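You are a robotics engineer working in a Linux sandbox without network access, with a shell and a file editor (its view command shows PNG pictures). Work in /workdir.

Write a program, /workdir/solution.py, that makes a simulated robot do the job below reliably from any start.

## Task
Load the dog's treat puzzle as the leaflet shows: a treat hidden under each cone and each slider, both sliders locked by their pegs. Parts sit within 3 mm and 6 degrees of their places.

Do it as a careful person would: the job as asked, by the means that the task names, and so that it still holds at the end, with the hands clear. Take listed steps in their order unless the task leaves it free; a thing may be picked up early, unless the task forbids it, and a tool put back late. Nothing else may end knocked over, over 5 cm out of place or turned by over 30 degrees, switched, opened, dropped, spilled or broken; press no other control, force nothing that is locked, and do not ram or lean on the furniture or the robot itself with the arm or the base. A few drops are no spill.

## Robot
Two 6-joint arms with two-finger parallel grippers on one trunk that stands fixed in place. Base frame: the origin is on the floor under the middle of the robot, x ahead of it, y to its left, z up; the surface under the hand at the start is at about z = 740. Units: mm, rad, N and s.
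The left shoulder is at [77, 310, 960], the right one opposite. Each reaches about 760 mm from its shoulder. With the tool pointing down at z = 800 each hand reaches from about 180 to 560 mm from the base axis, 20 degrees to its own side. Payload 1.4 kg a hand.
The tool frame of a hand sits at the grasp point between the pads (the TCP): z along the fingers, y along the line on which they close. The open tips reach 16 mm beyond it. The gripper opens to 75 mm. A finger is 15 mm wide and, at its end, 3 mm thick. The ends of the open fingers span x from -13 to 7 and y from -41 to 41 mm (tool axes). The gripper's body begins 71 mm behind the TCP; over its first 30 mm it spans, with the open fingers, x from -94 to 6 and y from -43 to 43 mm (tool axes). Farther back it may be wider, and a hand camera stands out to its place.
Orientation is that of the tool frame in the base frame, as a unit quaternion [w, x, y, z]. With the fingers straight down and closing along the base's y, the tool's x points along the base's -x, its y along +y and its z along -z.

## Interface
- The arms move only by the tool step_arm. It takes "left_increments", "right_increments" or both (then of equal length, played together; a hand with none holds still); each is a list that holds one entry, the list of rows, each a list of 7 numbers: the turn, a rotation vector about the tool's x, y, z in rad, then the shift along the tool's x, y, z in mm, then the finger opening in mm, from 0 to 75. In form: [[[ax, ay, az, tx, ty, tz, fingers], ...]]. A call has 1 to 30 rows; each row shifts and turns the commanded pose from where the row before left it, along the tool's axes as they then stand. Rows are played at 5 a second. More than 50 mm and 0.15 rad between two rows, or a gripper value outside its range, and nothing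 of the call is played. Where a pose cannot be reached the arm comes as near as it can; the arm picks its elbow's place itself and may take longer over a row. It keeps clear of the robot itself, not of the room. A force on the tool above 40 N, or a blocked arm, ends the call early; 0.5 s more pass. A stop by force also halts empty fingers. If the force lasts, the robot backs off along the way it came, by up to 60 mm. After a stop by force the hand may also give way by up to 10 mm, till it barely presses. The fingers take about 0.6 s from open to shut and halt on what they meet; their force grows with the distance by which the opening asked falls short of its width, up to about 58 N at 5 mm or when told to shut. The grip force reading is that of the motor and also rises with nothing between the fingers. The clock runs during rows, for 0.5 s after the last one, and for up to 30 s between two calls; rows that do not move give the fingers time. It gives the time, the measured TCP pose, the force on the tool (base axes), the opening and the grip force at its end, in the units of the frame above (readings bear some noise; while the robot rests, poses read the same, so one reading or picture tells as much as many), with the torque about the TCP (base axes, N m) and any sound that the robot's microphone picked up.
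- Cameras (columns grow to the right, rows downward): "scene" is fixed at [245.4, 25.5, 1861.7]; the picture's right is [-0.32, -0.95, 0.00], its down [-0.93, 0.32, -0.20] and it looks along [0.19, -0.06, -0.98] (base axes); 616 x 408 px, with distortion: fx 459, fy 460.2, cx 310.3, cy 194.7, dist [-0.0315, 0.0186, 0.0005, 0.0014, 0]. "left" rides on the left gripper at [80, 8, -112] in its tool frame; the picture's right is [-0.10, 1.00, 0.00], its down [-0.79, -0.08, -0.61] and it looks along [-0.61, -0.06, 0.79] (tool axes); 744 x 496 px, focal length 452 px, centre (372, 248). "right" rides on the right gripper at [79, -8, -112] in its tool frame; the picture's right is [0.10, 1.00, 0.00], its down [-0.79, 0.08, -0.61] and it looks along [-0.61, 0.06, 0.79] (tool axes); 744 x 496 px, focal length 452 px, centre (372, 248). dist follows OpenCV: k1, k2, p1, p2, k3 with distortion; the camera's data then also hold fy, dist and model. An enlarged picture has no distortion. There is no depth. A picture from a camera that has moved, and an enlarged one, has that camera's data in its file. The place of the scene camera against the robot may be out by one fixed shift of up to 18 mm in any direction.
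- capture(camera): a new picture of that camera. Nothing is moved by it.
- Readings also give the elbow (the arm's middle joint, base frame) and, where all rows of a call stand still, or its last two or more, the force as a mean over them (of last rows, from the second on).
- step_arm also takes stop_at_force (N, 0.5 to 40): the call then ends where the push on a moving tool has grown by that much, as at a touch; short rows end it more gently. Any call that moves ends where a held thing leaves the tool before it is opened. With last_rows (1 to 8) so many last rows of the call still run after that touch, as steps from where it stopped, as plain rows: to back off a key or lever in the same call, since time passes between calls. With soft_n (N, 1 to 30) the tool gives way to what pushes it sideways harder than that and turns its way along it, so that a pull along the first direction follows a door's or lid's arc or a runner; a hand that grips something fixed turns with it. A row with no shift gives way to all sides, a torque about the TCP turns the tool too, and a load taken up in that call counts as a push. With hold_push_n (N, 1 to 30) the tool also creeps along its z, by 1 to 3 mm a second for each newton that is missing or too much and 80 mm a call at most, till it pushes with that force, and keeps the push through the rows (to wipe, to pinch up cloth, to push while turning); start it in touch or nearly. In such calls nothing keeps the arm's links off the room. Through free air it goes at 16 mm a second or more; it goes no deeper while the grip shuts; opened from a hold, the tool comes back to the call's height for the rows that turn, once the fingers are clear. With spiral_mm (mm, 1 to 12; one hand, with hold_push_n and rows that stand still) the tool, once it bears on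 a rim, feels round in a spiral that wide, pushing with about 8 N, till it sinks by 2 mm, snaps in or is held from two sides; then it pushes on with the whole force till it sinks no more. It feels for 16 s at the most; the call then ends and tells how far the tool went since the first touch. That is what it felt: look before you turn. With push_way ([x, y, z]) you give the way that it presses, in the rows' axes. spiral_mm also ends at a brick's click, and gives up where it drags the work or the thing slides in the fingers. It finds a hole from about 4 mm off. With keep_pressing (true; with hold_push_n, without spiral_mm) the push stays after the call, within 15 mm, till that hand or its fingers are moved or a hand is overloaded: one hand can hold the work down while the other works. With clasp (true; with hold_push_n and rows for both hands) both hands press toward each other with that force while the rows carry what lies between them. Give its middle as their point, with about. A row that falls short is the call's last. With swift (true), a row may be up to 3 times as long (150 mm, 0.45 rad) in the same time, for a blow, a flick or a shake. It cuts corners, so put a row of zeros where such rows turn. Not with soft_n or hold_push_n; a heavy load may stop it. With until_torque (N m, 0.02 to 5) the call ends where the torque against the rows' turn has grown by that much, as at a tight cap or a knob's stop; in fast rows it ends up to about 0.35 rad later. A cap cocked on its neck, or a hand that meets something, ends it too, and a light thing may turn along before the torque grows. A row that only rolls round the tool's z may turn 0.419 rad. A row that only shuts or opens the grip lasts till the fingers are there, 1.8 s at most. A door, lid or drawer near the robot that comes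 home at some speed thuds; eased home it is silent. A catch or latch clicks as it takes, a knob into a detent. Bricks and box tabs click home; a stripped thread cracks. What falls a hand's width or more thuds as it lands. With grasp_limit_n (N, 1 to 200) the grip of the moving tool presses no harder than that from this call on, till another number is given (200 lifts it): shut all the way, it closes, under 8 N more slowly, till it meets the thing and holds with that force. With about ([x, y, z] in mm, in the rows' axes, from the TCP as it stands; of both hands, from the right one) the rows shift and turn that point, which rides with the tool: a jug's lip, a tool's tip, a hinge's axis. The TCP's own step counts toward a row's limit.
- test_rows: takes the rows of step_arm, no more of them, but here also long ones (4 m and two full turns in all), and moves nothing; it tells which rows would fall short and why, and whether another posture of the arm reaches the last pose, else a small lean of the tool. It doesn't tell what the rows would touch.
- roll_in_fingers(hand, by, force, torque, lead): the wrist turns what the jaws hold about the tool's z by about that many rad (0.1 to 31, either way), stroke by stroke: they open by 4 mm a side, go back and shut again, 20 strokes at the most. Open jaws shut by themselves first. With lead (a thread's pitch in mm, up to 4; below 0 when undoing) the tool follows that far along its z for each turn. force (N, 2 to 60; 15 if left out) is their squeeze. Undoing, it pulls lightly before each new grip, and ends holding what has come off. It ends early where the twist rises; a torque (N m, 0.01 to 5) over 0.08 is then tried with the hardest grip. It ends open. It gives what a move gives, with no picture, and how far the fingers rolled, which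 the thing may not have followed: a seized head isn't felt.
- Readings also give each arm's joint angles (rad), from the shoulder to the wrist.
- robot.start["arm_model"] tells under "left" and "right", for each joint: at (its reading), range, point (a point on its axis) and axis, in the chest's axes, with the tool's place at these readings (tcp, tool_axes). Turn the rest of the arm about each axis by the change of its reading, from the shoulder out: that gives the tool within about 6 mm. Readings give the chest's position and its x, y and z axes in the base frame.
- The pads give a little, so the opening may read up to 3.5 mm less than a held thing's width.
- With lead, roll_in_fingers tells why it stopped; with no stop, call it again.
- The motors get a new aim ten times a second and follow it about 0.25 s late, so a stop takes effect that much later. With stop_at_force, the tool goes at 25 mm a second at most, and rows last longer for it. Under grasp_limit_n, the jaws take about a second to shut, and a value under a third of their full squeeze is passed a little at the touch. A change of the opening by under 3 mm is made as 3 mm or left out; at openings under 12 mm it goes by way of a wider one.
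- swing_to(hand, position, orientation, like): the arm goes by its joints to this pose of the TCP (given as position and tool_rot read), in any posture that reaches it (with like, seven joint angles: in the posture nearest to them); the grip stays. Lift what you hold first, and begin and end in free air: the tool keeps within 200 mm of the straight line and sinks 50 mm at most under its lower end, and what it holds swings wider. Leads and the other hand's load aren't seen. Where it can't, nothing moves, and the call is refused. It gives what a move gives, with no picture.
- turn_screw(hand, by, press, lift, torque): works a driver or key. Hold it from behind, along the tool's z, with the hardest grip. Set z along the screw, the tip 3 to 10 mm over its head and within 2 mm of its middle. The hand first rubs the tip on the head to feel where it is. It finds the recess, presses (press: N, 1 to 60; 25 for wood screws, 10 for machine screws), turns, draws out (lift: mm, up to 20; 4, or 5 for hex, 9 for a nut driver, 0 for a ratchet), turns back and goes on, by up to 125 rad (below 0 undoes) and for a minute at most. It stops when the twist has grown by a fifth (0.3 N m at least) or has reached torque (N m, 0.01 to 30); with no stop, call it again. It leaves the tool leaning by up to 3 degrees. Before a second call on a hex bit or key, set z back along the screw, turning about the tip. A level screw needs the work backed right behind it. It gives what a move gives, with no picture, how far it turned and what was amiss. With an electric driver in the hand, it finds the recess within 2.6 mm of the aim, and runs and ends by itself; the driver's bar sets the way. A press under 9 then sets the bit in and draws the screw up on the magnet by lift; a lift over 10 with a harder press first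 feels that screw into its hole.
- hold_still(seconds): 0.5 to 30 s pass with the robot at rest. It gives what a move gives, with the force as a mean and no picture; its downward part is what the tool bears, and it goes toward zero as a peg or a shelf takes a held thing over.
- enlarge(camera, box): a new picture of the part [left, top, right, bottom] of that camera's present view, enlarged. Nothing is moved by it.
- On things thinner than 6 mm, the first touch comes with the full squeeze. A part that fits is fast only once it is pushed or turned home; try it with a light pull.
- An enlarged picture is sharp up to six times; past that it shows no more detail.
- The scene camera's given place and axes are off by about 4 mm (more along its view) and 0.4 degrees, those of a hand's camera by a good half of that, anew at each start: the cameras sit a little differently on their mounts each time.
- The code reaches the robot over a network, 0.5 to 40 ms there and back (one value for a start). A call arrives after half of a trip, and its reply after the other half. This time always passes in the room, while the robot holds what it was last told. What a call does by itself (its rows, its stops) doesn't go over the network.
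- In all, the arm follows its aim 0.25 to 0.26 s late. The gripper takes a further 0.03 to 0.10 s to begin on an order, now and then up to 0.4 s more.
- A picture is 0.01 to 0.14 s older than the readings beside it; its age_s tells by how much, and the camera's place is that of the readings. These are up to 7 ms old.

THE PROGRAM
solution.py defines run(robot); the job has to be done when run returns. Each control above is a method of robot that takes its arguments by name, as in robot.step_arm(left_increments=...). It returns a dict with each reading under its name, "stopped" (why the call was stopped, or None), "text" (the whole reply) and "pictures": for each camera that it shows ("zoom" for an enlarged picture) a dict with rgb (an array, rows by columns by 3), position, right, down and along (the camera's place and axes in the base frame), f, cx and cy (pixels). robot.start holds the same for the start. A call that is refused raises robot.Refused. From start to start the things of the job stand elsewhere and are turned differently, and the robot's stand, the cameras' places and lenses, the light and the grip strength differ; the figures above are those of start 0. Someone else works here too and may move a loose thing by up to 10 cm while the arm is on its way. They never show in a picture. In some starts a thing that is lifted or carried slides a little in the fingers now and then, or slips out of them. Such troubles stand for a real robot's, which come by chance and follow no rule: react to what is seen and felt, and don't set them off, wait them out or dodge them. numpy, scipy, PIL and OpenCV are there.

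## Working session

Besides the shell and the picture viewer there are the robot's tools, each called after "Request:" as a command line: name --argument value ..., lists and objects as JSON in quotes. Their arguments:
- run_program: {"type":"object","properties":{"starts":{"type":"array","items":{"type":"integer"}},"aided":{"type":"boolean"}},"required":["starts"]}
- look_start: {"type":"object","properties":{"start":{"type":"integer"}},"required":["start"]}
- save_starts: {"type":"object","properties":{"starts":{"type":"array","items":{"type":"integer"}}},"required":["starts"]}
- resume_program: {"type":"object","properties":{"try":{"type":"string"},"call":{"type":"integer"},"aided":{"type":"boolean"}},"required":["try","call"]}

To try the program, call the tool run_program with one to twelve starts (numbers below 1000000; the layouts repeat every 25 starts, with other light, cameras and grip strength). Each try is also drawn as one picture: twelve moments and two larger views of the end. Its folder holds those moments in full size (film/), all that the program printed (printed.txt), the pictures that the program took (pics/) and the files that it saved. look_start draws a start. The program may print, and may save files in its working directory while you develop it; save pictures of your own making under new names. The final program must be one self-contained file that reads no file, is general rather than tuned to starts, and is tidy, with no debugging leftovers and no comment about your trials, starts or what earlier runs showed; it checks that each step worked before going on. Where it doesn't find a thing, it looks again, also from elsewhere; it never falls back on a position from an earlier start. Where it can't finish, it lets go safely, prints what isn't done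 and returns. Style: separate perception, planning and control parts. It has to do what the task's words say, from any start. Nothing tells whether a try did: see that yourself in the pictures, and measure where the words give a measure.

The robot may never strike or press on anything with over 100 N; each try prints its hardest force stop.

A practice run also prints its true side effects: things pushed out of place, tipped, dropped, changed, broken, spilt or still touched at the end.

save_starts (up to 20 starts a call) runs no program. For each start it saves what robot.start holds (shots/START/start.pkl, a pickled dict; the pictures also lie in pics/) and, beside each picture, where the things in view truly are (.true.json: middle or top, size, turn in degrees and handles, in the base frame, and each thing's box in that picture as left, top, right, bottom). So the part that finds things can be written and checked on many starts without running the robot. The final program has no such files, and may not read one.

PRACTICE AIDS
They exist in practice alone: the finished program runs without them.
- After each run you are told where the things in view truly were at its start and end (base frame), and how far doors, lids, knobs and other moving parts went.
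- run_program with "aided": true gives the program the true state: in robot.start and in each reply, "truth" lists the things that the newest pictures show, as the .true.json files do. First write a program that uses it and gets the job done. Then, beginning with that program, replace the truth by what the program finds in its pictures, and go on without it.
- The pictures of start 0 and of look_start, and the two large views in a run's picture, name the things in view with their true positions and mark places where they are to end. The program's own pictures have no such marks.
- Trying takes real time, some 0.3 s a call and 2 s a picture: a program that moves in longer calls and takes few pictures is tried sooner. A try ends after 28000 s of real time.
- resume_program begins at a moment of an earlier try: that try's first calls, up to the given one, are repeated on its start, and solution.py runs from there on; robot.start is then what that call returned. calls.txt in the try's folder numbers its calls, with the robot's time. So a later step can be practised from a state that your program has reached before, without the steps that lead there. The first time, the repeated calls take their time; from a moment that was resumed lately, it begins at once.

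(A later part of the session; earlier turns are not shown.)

View /tmp/m.png

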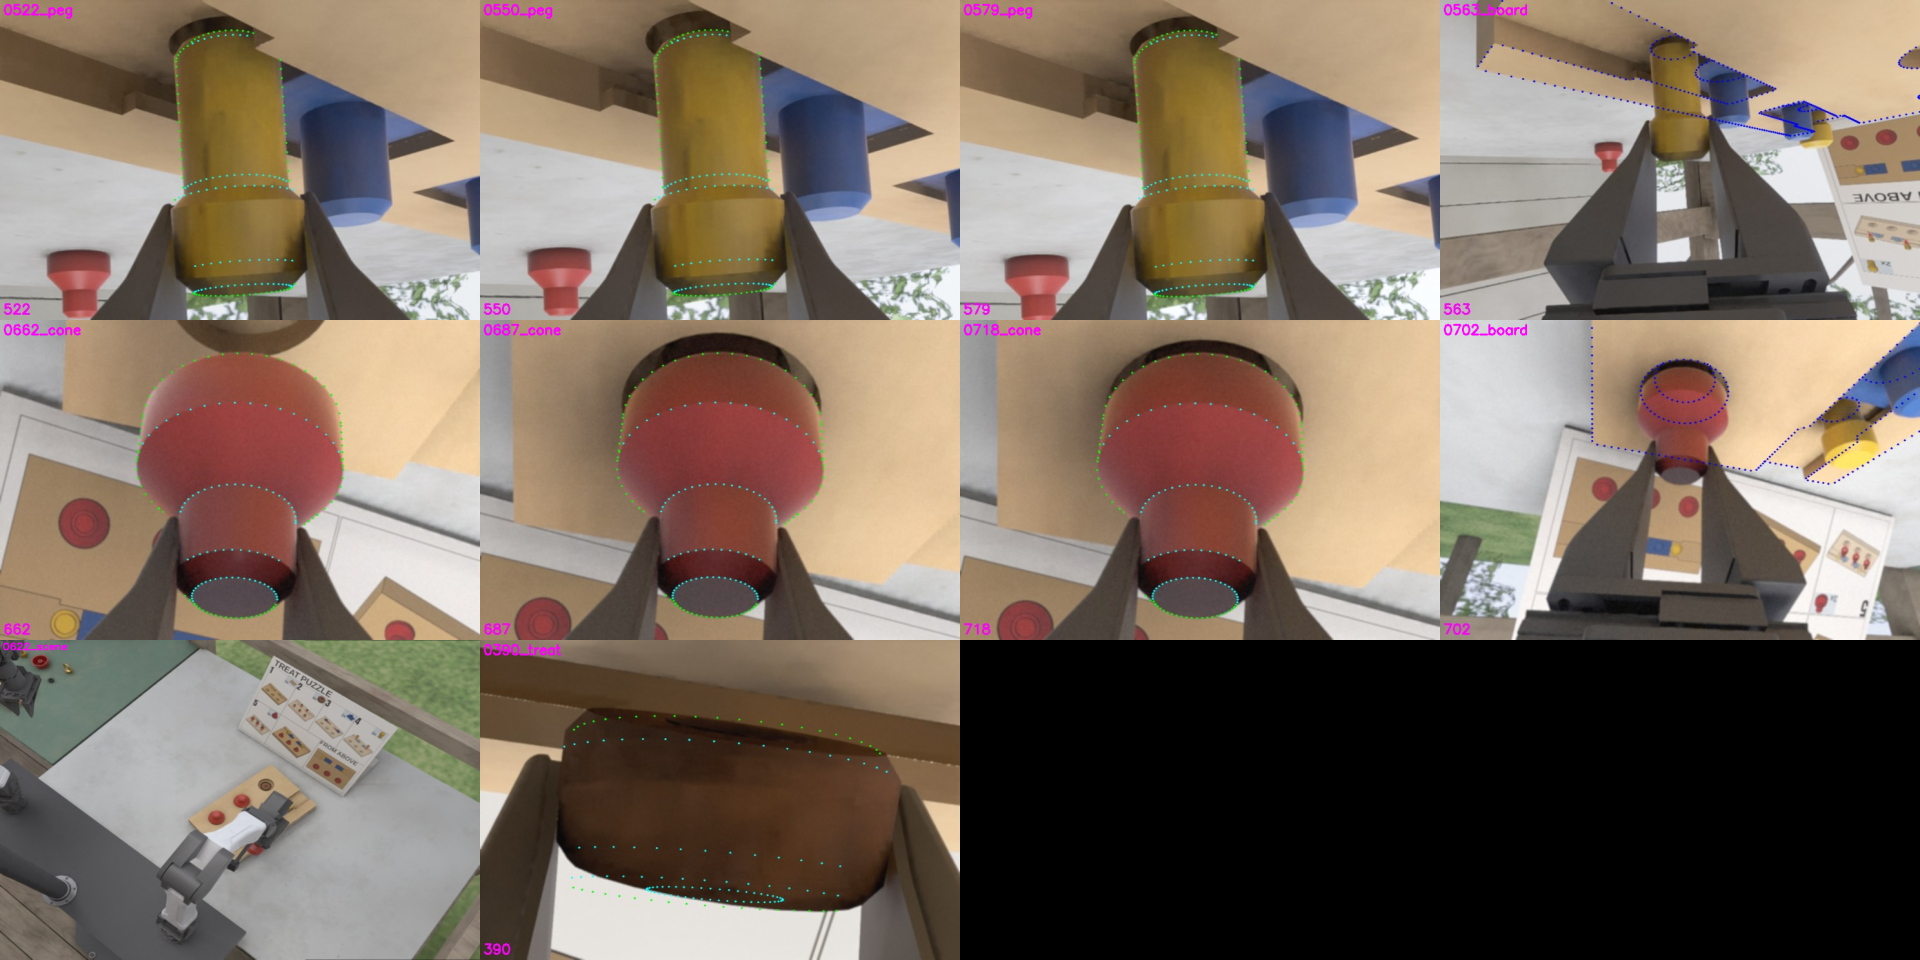

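```bash
cd /workdir/dev; wc -l src/*.py; cat src/00_head.py src/10_geometry.py src/20_models.py src/30_perception.py
```

```text
   29 src/00_head.py
   97 src/10_geometry.py
  272 src/20_models.py
  374 src/30_perception.py
  141 src/32_scene.py
   51 src/35_calibration.py
  318 src/40_planning.py
  106 src/50_arm.py
  283 src/60_skills.py
  173 src/70_job.py
 1844 total
"""Loads the treat puzzle in the leaflet's order: treats, sliders, pegs, cones.

The file has five parts: geometry, models, perception, planning and control.
Lengths are in mm, angles in rad, and poses are 4 x 4 matrices.
"""
import copy
import itertools
from collections import Counter
from contextlib import suppress
from dataclasses import dataclass
from functools import partial

import cv2
import numpy as np
from scipy.optimize import least_squares, linear_sum_assignment
from scipy.spatial import ConvexHull
from scipy.spatial.transform import Rotation

TABLE = 740.0
WORK_LOW, WORK_HIGH = np.array([130.0, -720.0]), np.array([820.0, 430.0])
SIDE = {"left": 1, "right": -1}
X, Y, Z = 0, 1, 2
UP = np.array([0.0, 0.0, 1.0])


class Setback(Exception):
    """A step did not go as planned; the scene has to be looked at again."""


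# ---------------------------------------------------------------- geometry

def turned(axis, angle):
    angle = np.asarray(angle, float)
    i, j = (axis + 1) % 3, (axis + 2) % 3
    pose = np.zeros(angle.shape + (4, 4))
    pose[..., axis, axis] = pose[..., 3, 3] = 1
    pose[..., i, i] = pose[..., j, j] = np.cos(angle)
    pose[..., j, i], pose[..., i, j] = np.sin(angle), -np.sin(angle)
    return pose


def moved(x, y, z):
    shift = np.stack(np.broadcast_arrays(x, y, z), -1)
    pose = np.tile(np.eye(4), shift.shape[:-1] + (1, 1))
    pose[..., :3, 3] = shift
    return pose


def raised(pose, height):
    return moved(0, 0, height) @ pose


def nudged(pose, change):
    """The pose turned about its own origin and shifted, both in world axes."""
    result = pose.copy()
    result[:3, :3] = Rotation.from_rotvec(change[:3]).as_matrix() @ pose[:3, :3]
    result[:3, 3] += change[3:]
    return result


def change_between(start, goal):
    turn = Rotation.from_matrix(goal[:3, :3] @ start[:3, :3].T).as_rotvec()
    return np.concatenate([turn, goal[:3, 3] - start[:3, 3]])


def straight(start, goal, count=12):
    change = change_between(start, goal)
    return np.array([nudged(start, change * share) for share in np.linspace(0, 1, count)])


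def apply(pose, points):
    return np.asarray(points, float) @ np.swapaxes(pose[..., :3, :3], -1, -2) + pose[..., None, :3, 3]


def inverse(pose):
    return np.linalg.inv(pose)


def length(vectors):
    return np.linalg.norm(vectors, axis=-1)


def unit(vectors):
    return vectors / (length(vectors)[..., None] + 1e-12)


def wrapped(angle, period=2 * np.pi):
    return (angle + period / 2) % period - period / 2


def heading(pose):
    return np.arctan2(pose[..., 1, 0] - pose[..., 0, 1], pose[..., 0, 0] + pose[..., 1, 1])


def bearing(tool):
    """The level direction in which a tool faces, square to its closing line."""
    return np.arctan2(-tool[..., 0, 1], tool[..., 1, 1])


def lean(pose):
    return np.arccos(np.clip(pose[..., 2, 2], -1, 1))


def on_table(x, y, yaw):
    return moved(x, y, TABLE) @ turned(Z, yaw)


def pointing(yaw, tilt):
    """Tool orientation with a level closing line and the fingers tilted from straight down towards yaw."""
    return turned(Z, yaw) @ turned(Y, np.pi - np.asarray(tilt))


def circle(radius, height, count):
    angle = np.arange(count) * 2 * np.pi / count
    return np.stack([radius * np.cos(angle), radius * np.sin(angle), np.full(count, height)], 1)


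def along(start, end, spacing):
    count = max(1, round(length(np.subtract(end, start)) / spacing))
    return np.asarray(start) + np.outer((np.arange(count) + 0.5) / count, np.subtract(end, start))


def grid(*axes):
    return np.array(list(itertools.product(*axes)), float)


# ---------------------------------------------------------------- models: the robot

UPPER_ARM, FOREARM, ELBOW_KINK = 264.0, np.hypot(60, 245), np.arctan2(60, 245)
JOINT_LOW = np.array([-2.5, -1.5, ELBOW_KINK, -1.53, -1.53, -2.06])
JOINT_HIGH = np.array([2.5, 2.0, 3.0, 1.53, 1.53, 2.06])
TIP = 16.0
WIDE_OPEN = 75.0
CAMERA = moved(80, 0, -112) @ turned(Y, -0.657)


def shoulder(hand):
    return np.array([60.0, 300.0 * SIDE[hand], 960.0])


def link_poses(hand, q):
    """Poses of the shoulder, the elbow, the wrist and the tool."""
    q = np.moveaxis(q, -1, 0)
    upper = moved(*shoulder(hand)) @ turned(Z, q[0]) @ moved(20, 0, 0) @ turned(Y, q[1])
    elbow = upper @ moved(0, 0, UPPER_ARM) @ turned(Y, q[2])
    wrist = elbow @ moved(-60, 0, 245) @ turned(Y, q[3])
    tool = wrist @ moved(0, 0, 74) @ turned(X, q[4]) @ turned(Z, q[5]) @ moved(44, 0, 166.3)
    return upper, elbow, wrist, tool


def tool_pose(hand, q):
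    return link_poses(hand, q)[-1]


def joint_angles(hand, tool):
    """Inverse kinematics; a pose beyond reach comes out with a straight elbow."""
    wrist = (tool @ moved(-44, 0, -166.3))[..., :3, 3] - shoulder(hand)
    swing = np.arctan2(wrist[..., 1], wrist[..., 0])
    rest = turned(Z, -swing) @ tool
    pitch = np.arctan2(rest[..., 0, 2], rest[..., 2, 2]) % (2 * np.pi)
    out = length(wrist[..., :2]) - 20 - 74 * np.sin(pitch)
    up = wrist[..., 2] - 74 * np.cos(pitch)
    bend = np.arccos(np.clip((out ** 2 + up ** 2 - UPPER_ARM ** 2 - FOREARM ** 2) / (2 * UPPER_ARM * FOREARM), -1, 1))
    lift = np.arctan2(out, up) - np.arctan2(FOREARM * np.sin(bend), UPPER_ARM + FOREARM * np.cos(bend))
    elbow = bend + ELBOW_KINK
    return np.stack([swing, lift, elbow, pitch - lift - elbow, -np.arcsin(np.clip(rest[..., 1, 2], -1, 1)),
                     np.arctan2(rest[..., 1, 0], rest[..., 1, 1])], -1)


def finger_corners(opening, side, depth):
    """Corners of one finger's cross-section at this depth behind its tip, in the tool frame."""
    thickness = np.interp(depth, (0, 16, 71), (3, 5, 22))
    return grid([-6.5 - 0.9 * depth, 5.5 + 0.03 * depth], side * (opening / 2 + np.array([0, thickness])), [TIP - depth])


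def finger_points(opening, depths):
    sections = [finger_corners(opening, side, depth) for side in (1, -1) for depth in depths]
    return np.vstack(sections + [(section[:2] + section[2:]) / 2 for section in sections])


def body_points(hand, opening):
    """Points on the fingers' roots, the gripper's body and the camera, in the tool frame."""
    body = grid([-94, -45, 8], [-45, -15, 15, 45], [-58, -100])
    camera = grid([0], np.array([-11, 11]) + 8 * SIDE[hand], [0])
    outline = [(101.5, 0, -123), (89, 0, -107), (73, 0, -120), (50, 0, -116), (25, 0, -116)]
    motor = grid([-75, -13], [-25, 25], [-140, -190])
    return np.vstack([finger_points(opening, (27, 40, 55, 71)), body, motor] + [camera + spot for spot in outline])


def in_sight(points):
    """Which of these points, given in the tool frame, the hand's camera sees past the open fingers."""
    up, side, ahead = np.moveaxis(apply(inverse(CAMERA), points), -1, 0)
    past_fingers = (up > 0.12 * ahead) | (np.abs(side) < 0.2 * ahead) & (up > -0.3 * ahead)
    return (np.abs(side) < 0.75 * ahead) & (up < 0.5 * ahead) & past_fingers


def arm_pieces(hand, q):
    """Convex pieces that hold the whole arm, with a margin."""
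    upper, elbow, wrist, tool = link_poses(hand, q)
    ball = 62 * unit(grid(*[(-1, 0, 1)] * 3))
    joints = [upper[:3, 3], elbow[:3, 3], apply(elbow, [(-60, 0, 0)])[0], wrist[:3, 3], apply(tool, [(-44, 0, -150)])[0]]
    gripper = apply(tool, np.vstack([body_points(hand, WIDE_OPEN), tip_points(WIDE_OPEN)]))
    return [np.vstack([a + ball, b + ball]) for a, b in zip(joints, joints[1:])] + [np.vstack(gripper[:, None] + ball / 5)]


def tip_points(opening):
    return finger_points(opening, (0, 4, 8, 12, 17))


# ---------------------------------------------------------------- models: the puzzle

class Round:
    """A solid of revolution, given by its (radius, height) profile from the bottom up."""

    def __init__(self, *profile):
        self.radius, self.height = np.array(profile, float).T
        self.steps = [(a, b) for a, b in zip(profile, profile[1:]) if b[1] > a[1]]
        self.pieces = [np.vstack([circle(*a, 24), circle(*b, 24)]) for a, b in self.steps]

    def distance(self, points):
        """Roughly how far the points lie outside; below zero inside."""
        out, up = length(points[..., :2]), points[..., 2]
        return np.min([np.maximum(out - np.interp(up, (z0, z1), (r0, r1)), np.maximum(z0 - up, up - z1))
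                       for (r0, z0), (r1, z1) in self.steps], 0)

    def edges(self, eye):
        rings = [circle(r, z, 48) for r, z in zip(self.radius, self.height)]
        points, ways = rings, [np.cross(UP, ring) for ring in rings]
        for (r0, z0), (r1, z1) in self.steps:
            cosine = (r0 + (r1 - r0) / (z1 - z0) * (eye[2] - z0)) / (length(eye[:2]) + 1e-9)
            if abs(cosine) < 1 and z1 - z0 > 3:
                for angle in np.arctan2(eye[1], eye[0]) + np.array([-1, 1]) * np.arccos(cosine):
                    start, end = apply(turned(Z, angle), [(r0, 0, z0), (r1, 0, z1)])
                    points.append(along(start, end, 2))
                    ways.append(np.tile(end - start, (len(points[-1]), 1)))
        return np.vstack(points), unit(np.vstack(ways))


class Block:
    """A convex solid, given by its corners and by the pairs of points between which its edges run."""

    def __init__(self, corners, lines=(), spacing=2.0):
        self.pieces = [np.asarray(corners, float)]
        self.faces = np.unique(ConvexHull(corners).equations.round(5), axis=0)
        samples = [(point, end - start) for start, end in lines for point in along(start, end, spacing)]
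        self.points, self.ways = np.reshape(samples, (-1, 2, 3)).swapaxes(0, 1)

    def distance(self, points):
        return np.max(points @ self.faces[:, :3].T + self.faces[:, 3], -1)

    def edges(self, eye):
        return self.points, unit(self.ways)


def plate(half_length, half_width, clip, thickness):
    outline = [(half_length, half_width - clip), (half_length - clip, half_width)]
    outline += [(-x, y) for x, y in outline[::-1]]
    outline += [(x, -y) for x, y in outline[::-1]]
    layers = [np.array([(x, y, z) for x, y in outline]) for z in (0, thickness)]
    return Block(np.vstack(layers), [line for layer in layers for line in zip(layer, np.roll(layer, 1, 0))])


class Shape:
    """A part made of solids, with its origin in the middle of its foot.

    It is gripped where it is `width` wide, with the fingertips no lower than `tip_height` above its foot.
    """

    def __init__(self, name, width, tip_height, *solids):
        self.name, self.width, self.tip_height, self.solids = name, width, tip_height, solids
        self.pieces = [piece for solid in solids for piece in solid.pieces]
        self.corners = np.vstack(self.pieces)
        self.height = self.corners[:, 2].max()
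        self.radius = length(self.corners[:, :2]).max()

    def distance(self, points):
        return np.min([solid.distance(points) for solid in self.solids], 0)

    def edges(self, eye):
        """Points and directions of the edges that show from the eye."""
        points, ways = (np.vstack(column) for column in zip(*(solid.edges(eye) for solid in self.solids)))
        rays = points[:, None] + unit(eye - points)[:, None] * np.geomspace(0.5, 60, 16)[:, None]
        shown = self.distance(rays).min(1) > -0.02
        return points[shown], ways[shown]


TREAT = Shape("treat", 28, 4.0, Round((12.4, 0), (13.9, 2), (13.9, 10), (12.4, 12), (5.5, 12)))
SLIDER = Shape("slider", 22, 14.5, plate(27.9, 21.7, 3, 6), Round((11, 6), (11, 30), (8, 33)))
PEG = Shape("peg", 28, 32.0, Round((9, 0), (11, 2), (11, 30), (13.95, 33), (13.95, 47), (10, 51)))
CONE = Shape("cone", 26, 29.5, Round((22, 0), (23.9, 2), (23.9, 16), (13, 28), (13, 44), (9, 48)))
SHAPES = (TREAT, SLIDER, PEG, CONE)


@dataclass(eq=False)
class Thing:
    shape: Shape
    pose: np.ndarray


class Board:
    """The puzzle board: x runs along its channels, and z = 0 is its underside."""
    HALF_LENGTH, HALF_WIDTH, TOP, LIP, SEAT, FLOOR = 160.0, 100.0, 33.0, 29.0, 22.0, 8.3
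    CHANNEL_Y, CHANNEL_END, LIP_END, ENTRY_HALF, LIP_HALF = 50.0, 19.8, 100.1, 22.68, 17.62
    WELL_X, WELL_RADIUS, PEG_X, PEG_RADIUS = 48.0, 17.25, 90.0, 11.34
    POCKET_X, POCKET_Y, POCKET_RADIUS = 95.0, -50.0, 24.25

    def __init__(self):
        self.outline = np.array([(x * self.HALF_LENGTH, y * self.HALF_WIDTH, self.TOP)
                                 for x, y in ((1, 1), (-1, 1), (-1, -1), (1, -1))])
        self.block = Block(np.vstack([self.outline, self.outline * (1, 1, 0)]))
        groups = list(self._lines()) + list(self._rims())
        self.points, self.outward = (np.vstack([group[i] for group in groups]) for i in (0, 1))
        self.outer = np.concatenate([np.full(len(group[0]), group[2]) for group in groups])

    def _lines(self):
        top, middle, end = self.TOP, self.CHANNEL_Y, self.HALF_LENGTH
        entry, lip = self.ENTRY_HALF, self.LIP_HALF
        lines = [((end, -99, top), (end, middle - entry - 1, top), (1, 0), True),
                 ((end, middle + entry + 1, top), (end, 99, top), (1, 0), True),
                 ((end, middle - entry + 2, self.SEAT), (end, middle + entry - 2, self.SEAT), (1, 0), True),
                 ((self.CHANNEL_END, middle - lip + 1, top), (self.CHANNEL_END, middle + lip - 1, top), (1, 0), False)]
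        for s in (1, -1):
            lines += [((0, s * self.HALF_WIDTH, top), (end - 1, s * self.HALF_WIDTH, top), (0, s), True),
                      ((self.LIP_END + 1, middle + s * entry, top), (end - 1, middle + s * entry, top), (0, -s), False),
                      ((self.CHANNEL_END + 1, middle + s * lip, top), (self.LIP_END - 1, middle + s * lip, top),
                       (0, -s), False),
                      ((self.LIP_END, middle + s * (lip + 1), top), (self.LIP_END, middle + s * (entry - 1), top),
                       (1, 0), False)]
        for (start, stop, outward, outer), mirror in itertools.product(lines, ([1, 1, 1], [-1, 1, 1])):
            points = along(start, stop, 5 if outer else 3.5)
            yield points * mirror, np.tile((*outward, 0.0), (len(points), 1)) * mirror, outer

    def _rims(self):
        rims = [(s * self.POCKET_X, self.POCKET_Y, z, r) for s in (-1, 0, 1)
                for z, r in ((self.TOP, self.POCKET_RADIUS), (self.SEAT, self.WELL_RADIUS))]
        rims += [(s * x, self.CHANNEL_Y, self.SEAT, r) for s in (-1, 1)
                 for x, r in ((self.WELL_X, self.WELL_RADIUS), (self.PEG_X, self.PEG_RADIUS))]
        for x, y, z, radius in rims:
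            rim = circle(radius, 0, round(1.8 * radius))
            yield rim + (x, y, z), -unit(rim), False

    def surface(self, points, margin=0.0):
        """Height of the board under these points, with its walls moved out by the margin."""
        x, y = np.abs(points[..., 0]), points[..., 1]
        across = np.abs(y - self.CHANNEL_Y)
< truncated lines 358-511 >
...image, lines[..., 0], lines[..., 1], cv2.INTER_CUBIC, borderMode=cv2.BORDER_REPLICATE)
        return lines, colours


def table_white(picture, pose):
    """The colour of the bare table in this picture, or None if too little of it shows."""
    lens = Lens(picture, pose)
    pixels = grid(range(4, lens.size[0], 8), range(4, lens.size[1], 8)).astype(int)
    colours = cv2.blur(picture["rgb"], (5, 5))[pixels[:, 1], pixels[:, 0]] + 3.0
    spots = lens.at_height(pixels, TABLE)[:, :2]
    grey = np.abs(np.log(colours / colours.mean(1, keepdims=True))).max(1) < 0.16
    usable = grey & in_work_area(spots) & (colours.min(1) > 85) & (colours.max(1) < 250)
    if usable.sum() < 200:
        return None
    colours = colours[usable]
    white = np.median(colours[colours.mean(1) >= np.median(colours.mean(1))], 0)
    return white / white.mean()


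# ---------------------------------------------------------------- perception: fitting edges

@dataclass
class Fit:
    pose: np.ndarray
    matched: int
    expected: int
    score: float

    @property
    def share(self):
        return self.matched / max(self.expected, 1)


def edge_normals(view, points, ways):
    pixels = view.pixels(points)
    tangent = unit(view.pixels(points + 0.1 * ways) - pixels)
    return pixels, np.stack([-tangent[:, 1], tangent[:, 0]], 1)


def strongest_peak(strength, allowed, reach, least):
    """Offset of the best peak on each profile, to a fraction of a pixel, and its strength (0 where there is none)."""
    offsets = np.linspace(-reach, reach, strength.shape[1])
    peak = np.zeros_like(allowed)
    peak[:, 1:-1] = (strength[:, 1:-1] >= strength[:, :-2]) & (strength[:, 1:-1] > strength[:, 2:])
    score = (allowed & peak & (strength > least)) * np.minimum(strength, 5 * least)
    score = score * np.exp(-0.5 * (offsets / (0.8 * reach)) ** 2)
    row, best = np.arange(len(score)), np.clip(score.argmax(1), 1, len(offsets) - 2)
    before, top, after = (strength[row, best + step] for step in (-1, 0, 1))
    offset = offsets[best] + 0.25 * (before - after) / np.minimum(before - 2 * top + after, -1e-6)
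    return np.where(score[row, best] > 0, offset, 0), np.where(score[row, best] > 0, top, 0)


def stiffness_of(doubt, yaw=0.0):
    """Inverse covariance for standard deviations of turns and shifts along level axes at this yaw."""
    axes = np.kron(np.eye(2), turned(Z, yaw)[:3, :3])
    return axes @ np.diag(np.asarray(doubt, float) ** -2) @ axes.T


def fit_edges(view, guess, match, reaches, stiffness, start=None):
    """Moves a pose until its edges lie on those of the picture.

    match(view, pose, reach) gives the edge points, their normals in the picture, the offsets found and their
    weights; stiffness is the inverse covariance of the guess, for turns and shifts in world axes.
    """
    pose = guess if start is None else start
    for reach in reaches:
        points, normals, offsets, weights = match(view, pose, reach)
        local = view.local(points)
        slope = np.column_stack([normals, -np.sum(normals * local[:, :2], 1) / local[:, 2]]) / local[:, 2:]
        slope = view.focal * slope @ view.pose[:3, :3].T
        jacobian = np.hstack([np.cross(points - pose[:3, 3], slope), slope])
        drift, change = change_between(guess, pose), np.zeros(6)
        for _ in range(4):
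            trust = weights / (1 + ((offsets - jacobian @ change) / (0.25 * reach)) ** 2) ** 2 * (2 / reach) ** 2
            information = jacobian.T @ (jacobian * trust[:, None]) + stiffness
            change = np.linalg.solve(information, jacobian.T @ (trust * offsets) - stiffness @ drift)
        pose = nudged(pose, change)
    misses = np.abs(offsets - jacobian @ change) / (0.5 * reach)
    return Fit(pose, int(np.sum((weights > 0) & (misses < 1))), len(misses), weights @ np.exp(-0.5 * misses ** 2))


def best_of(fits):
    return max(fits, key=lambda fit: fit.score)


def board_edges(view, pose):
    """The board's edges that should show: points, pixels, normals towards the lower side, and which are outer."""
    shown = BOARD.shown(BOARD.points, apply(inverse(pose), [view.eye])[0])
    points, outward = apply(pose, BOARD.points[shown]), BOARD.outward[shown] @ pose[:3, :3].T
    pixels, normals = edge_normals(view, points, np.cross(pose[:3, 2], outward))
    normals *= np.sign(np.sum(normals * (view.pixels(points + 0.2 * outward) - pixels), 1))[:, None]
    return points, pixels, normals, BOARD.outer[shown]


def off_board(view):
    """Where the picture shows a finger or a part, so that it tells nothing about the board."""
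    parts = np.any([view.colour[name] for name in ("cone", "treat", "peg", "slider")], 0)
    return grown(opened(parts, 2) | view.covered, 4)


def match_board(view, pose, reach, blocked):
    points, pixels, normals, outer = board_edges(view, pose)
    keep = ~view.lookup(blocked, pixels, True) & (view.local(points)[:, 2] > 20)
    points, pixels, normals, outer = points[keep], pixels[keep], normals[keep], outer[keep, None]
    lines, colours = view.profiles(pixels, normals, reach)
    light, warmth = colours.mean(2), colours[..., 0] - colours[..., 2]
    level = (light[:, 3:-13] + light[:, 13:-3]) / 2 + 8
    darker, paler = ((values[:, 6:-10] - values[:, 10:-6]) / level for values in (light, warmth))
    wood = view.lookup(view.colour["wood"], lines, False)
    allowed = ~view.lookup(blocked, lines[:, 8:-8], True) & wood[:, 3:-13] & (outer | wood[:, 13:-3])
    strength = np.where(outer, np.maximum(paler, darker * (paler > 0)), darker)
    offsets, found = strongest_peak(strength, allowed, reach, 0.035)
    return points, normals, offsets, (found > 0) * 1.0


def fit_board(view, guess, doubt, reaches=(12, 8, 6, 4, 3, 2, 2)):
    return fit_edges(view, guess, partial(match_board, blocked=off_board(view)), reaches, stiffness_of(doubt))


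def search_board(view, guess):
    """A rough pose of the board for a hand camera that may point several degrees off."""
    usable, blocked = grown(view.colour["wood"], 2), off_board(view)
    distances = []
    for channel in (view.light, view.warmth):
        across, down = (cv2.Sobel(channel, cv2.CV_32F, *order) / -8 for order in ((1, 0), (0, 1)))
        strong, way = (np.hypot(across, down) > 0.022) & usable & ~blocked, np.arctan2(down, across)
        for sector in range(12):
            edges = strong & (np.cos(way - sector * np.pi / 6) > 0.9)
            distances.append(cv2.distanceTransform((~edges).astype(np.uint8), cv2.DIST_L2, 3))
    distances = np.array(distances)
    points, pixels, normals, outer = board_edges(view, guess)
    near = np.flatnonzero(np.all((pixels > -60) & (pixels < view.size + 60), 1))[::3]
    layer = np.rint(np.arctan2(normals[near, 1], normals[near, 0]) / (np.pi / 6)).astype(int) % 12 + 12 * outer[near]
    random, scale = np.random.default_rng(0), np.array([0.05, 0.05, 0.04, 11, 11, 9])
    changes = random.normal(size=(4000, 6)) * scale
    for tolerance in (16, 12, 9, 7, 5, 4):
        turns = Rotation.from_rotvec(changes[:, :3]).as_matrix()
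        seen = view.pixels(np.einsum("hij,nj->hni", turns, points[near] - view.eye) + view.eye + changes[:, None, 3:])
        column, row = np.moveaxis(np.clip(np.rint(seen).astype(int), 0, view.size - 1), -1, 0)
        score = np.where(view.lookup(blocked, seen, True), 0.3,
                         np.exp(-0.5 * (distances[layer, row, column] / tolerance) ** 2)).sum(1)
        best = changes[np.argsort(-score)[:40]]
        first, second, third = best[random.integers(0, 40, (3, 900))]
        changes = np.vstack([best, first + (second - third) / 2 + random.normal(size=(900, 6)) * scale * 0.03])
    return nudged(moved(*view.eye), best[0]) @ moved(*-view.eye) @ guess


def part_edges(view, shape, pose):
    """A part's edges that should show: points, pixels, normals (outwards on the outline), and which are outline."""
    points, ways = shape.edges(apply(inverse(pose), [view.eye])[0])
    points = apply(pose, points)
    pixels, normals = edge_normals(view, points, ways @ pose[:3, :3].T)
    mask = view.silhouette(shape.pieces, pose)
    ahead, behind = (view.lookup(mask, pixels + step * normals, True) for step in (2.5, -2.5))
    normals[ahead & ~behind] *= -1
    keep = ~view.lookup(view.covered, pixels, True) & view.shows(points)
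    return points[keep], pixels[keep], normals[keep], (ahead != behind)[keep]


def match_outline(view, pose, reach, shape, mask):
    points, pixels, normals, outline = part_edges(view, shape, pose)
    points, pixels, normals = points[outline], pixels[outline], normals[outline]
    lines, _ = view.profiles(pixels, normals, reach)
    inside, free = view.lookup(mask, lines, False) * 1.0, ~view.lookup(view.covered, lines, True)
    strength = sum(inside[:, 8 - k:-8 - k] - inside[:, 8 + k:-8 + k] for k in (1, 3, 5, 7)) / 4
    offsets, found = strongest_peak(strength, free[:, :-16] & free[:, 16:], reach, 0.5)
    return points, normals, offsets, (found > 0) * 1.0


def match_creases(view, pose, reach, shape):
    points, pixels, normals, _ = part_edges(view, shape, pose)
    lines, colours = view.profiles(pixels, normals, reach)
    free = ~view.lookup(view.covered, lines, True)
    level = (colours[:, 3:-13] + colours[:, 13:-3]).mean(2) / 2 + 8
    strength = length(colours[:, 6:-10] - colours[:, 10:-6]) / level
    offsets, found = strongest_peak(strength, free[:, 4:-12] & free[:, 12:-4], reach, 0.04)
    return points, normals, offsets, np.minimum(found / 0.12, 1) ** 2


def part_mask(view, shape):
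    mask = view.colour[shape.name]
    if shape is TREAT:
        top = opened(mask, 1)
        mask = mask | (view.colour["cone"] & (view.saturation < 0.7) & grown(top, int(view.focal / 25)))
    return opened(mask, 1) & ~view.covered


def fit_creases(view, shape, guess, stiffness, start):
    return fit_edges(view, guess, partial(match_creases, shape=shape), (6, 4, 3, 3, 3), stiffness, start)


def fit_part(view, shape, guess, stiffness, loyalty=1.0):
    """Fits a part by its outline, then by its creases at several distances; loyalty favours the guess."""
    scale = view.focal / view.local(guess[:3, 3])[2]
    reaches = [round(max(scale * mm, 5)) for mm in (8, 5, 3, 1.5, 1)]
    rough = fit_edges(view, guess, partial(match_outline, shape=shape, mask=part_mask(view, shape)), reaches, stiffness)
    refine = partial(fit_creases, view, shape, guess, stiffness)
    nearer = unit(view.eye - apply(guess, [shape.height / 2 * UP])[0])
    kept = refine(guess)
    best = best_of([kept] + [refine(moved(*nearer * mm) @ rough.pose) for mm in (0, 1.5, 3, 4.5)])
    best = best_of([best] + [refine(moved(*nearer * mm) @ best.pose) for mm in (-2, -1, 1, 2)])
    return best if best.score > loyalty * kept.score else kept


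def fit_seated(view, slot, near):
    """Fits the part that sits level in a slot; a slider is sought in its channel about the pose `near`."""
    shape, home = slot.shape, slot.home[:3, 3]
    if shape is SLIDER:
        places = np.unique(np.maximum(abs(near[0, 3]) + np.arange(-9, 10, 1.5), abs(home[0])))
        places = moved(np.sign(home[0]) * places, *home[1:]) @ turned(Z, np.pi * (near[0, 0] < 0))
    else:
        places = moved(*np.vstack([circle(0, 0, 1), circle(1.6, 0, 6), circle(3.2, 0, 12)]).T) @ slot.home
    stiffness = stiffness_of([0.003, 0.003, 0.02, 3, 0.7 if shape is SLIDER else 3, 0.15], heading(view.board))
    scale = view.focal / view.local(apply(view.board, [home]))[0, 2]
    reaches = [round(max(scale * mm, 3)) for mm in (1.5, 1, 0.6, 0.3, 0, 0)]
    return best_of(fit_edges(view, view.board @ place, partial(match_creases, shape=shape), reaches, stiffness)
                   for place in places)


def slide_onto(view, shape, guess, reach):
    """The guess shifted across the line of sight onto the part's colour, and the share of it that is hit."""
    scale = view.focal / view.local(guess[:3, 3])[2]
    template, mask, margin = view.silhouette(shape.pieces, guess), part_mask(view, shape), int(reach * scale)
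    left, top, width, height = cv2.boundingRect(template.astype(np.uint8))
    if width * height < 50:
        return guess, 0.0
    worth = np.pad(np.where(mask, 1, np.where(view.covered, 0, -0.5)).astype(np.float32), margin)
    score = cv2.matchTemplate(worth[top:top + height + 2 * margin, left:left + width + 2 * margin],
                              template[top:top + height, left:left + width].astype(np.float32), cv2.TM_CCORR)
    shift = (np.array(cv2.minMaxLoc(score)[3]) - margin) / scale
    pose = moved(*view.pose[:3, :2] @ shift) @ guess
    outline = view.silhouette(shape.pieces, pose)
    return pose, (outline & mask).sum() / max((outline & ~view.covered).sum(), 0.4 * outline.sum(), 1)


def coverage(view, shape, pose, shown=True):
    """How much of what the board lets show of a part (or of what it should hide) has the part's colour."""
    inner = apply(pose, shape.corners * (0.7, 0.7, 0.9))
    pixels = view.pixels(inner[view.shows(inner) == shown])
    pixels = pixels[~view.lookup(view.covered, pixels, True)]
    return view.lookup(part_mask(view, shape), pixels, False).mean() if len(pixels) > 12 else 0.0


def fingertip_shift(view, tool, opening):
    """How far the camera sits from its given place, in the tool frame; None if the tips do not stand out."""
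    tips = apply(tool, [(5.5, side * opening / 2, TIP) for side in (1, -1)])
    pixels, reach = view.pixels(tips), view.focal / 22
    across = unit(pixels[0] - pixels[1])
    rows, columns = np.mgrid[:view.size[1], :view.size[0]]
    found = []
    for pixel, side in zip(pixels, (1, -1)):
        near = np.hypot(columns - pixel[0], rows - pixel[1]) < reach
        dark, bright = np.percentile(view.light[near], (4, 70))
        finger = opened(view.light < np.log((np.exp(dark) + np.exp(bright)) / 2), 1) & near
        if bright - dark < 0.45 or not 0.02 < finger.sum() / near.sum() < 0.55 or len(blobs(finger, 1)) > 1:
            return None
        spots = np.column_stack([columns[finger], rows[finger]])
        found.append(spots[np.argsort(spots @ (np.array([across[1], -across[0]]) * np.sign(across[0])
                                               - 0.7 * side * across))[-3:]].mean(0))
    squares = [np.eye(3) - np.outer(ray, ray) for ray in unit(view.rays(found))]
    eye = np.linalg.solve(sum(squares), sum(square @ tip for square, tip in zip(squares, tips)))
    miss = max(length(square @ (tip - eye)) for square, tip in zip(squares, tips))
    return (eye - view.eye) @ tool[:3, :3] if miss < 0.5 and length(eye - view.eye) < 12 else None


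def enlarged(robot, camera, lens, points):
    pixels = np.clip(lens.pixels(points), 0, lens.size)
    low, high = pixels.min(0), pixels.max(0)
    half = lens.size / 2 * np.clip(np.max((high - low) / lens.size), 1 / 6, 1)
    middle = np.clip((low + high) / 2, half, lens.size - half)
    box = [int(round(value)) for value in (*(middle - half), *(middle + half))]
    return robot.enlarge(camera=camera, box=box)["pictures"]["zoom"]
```

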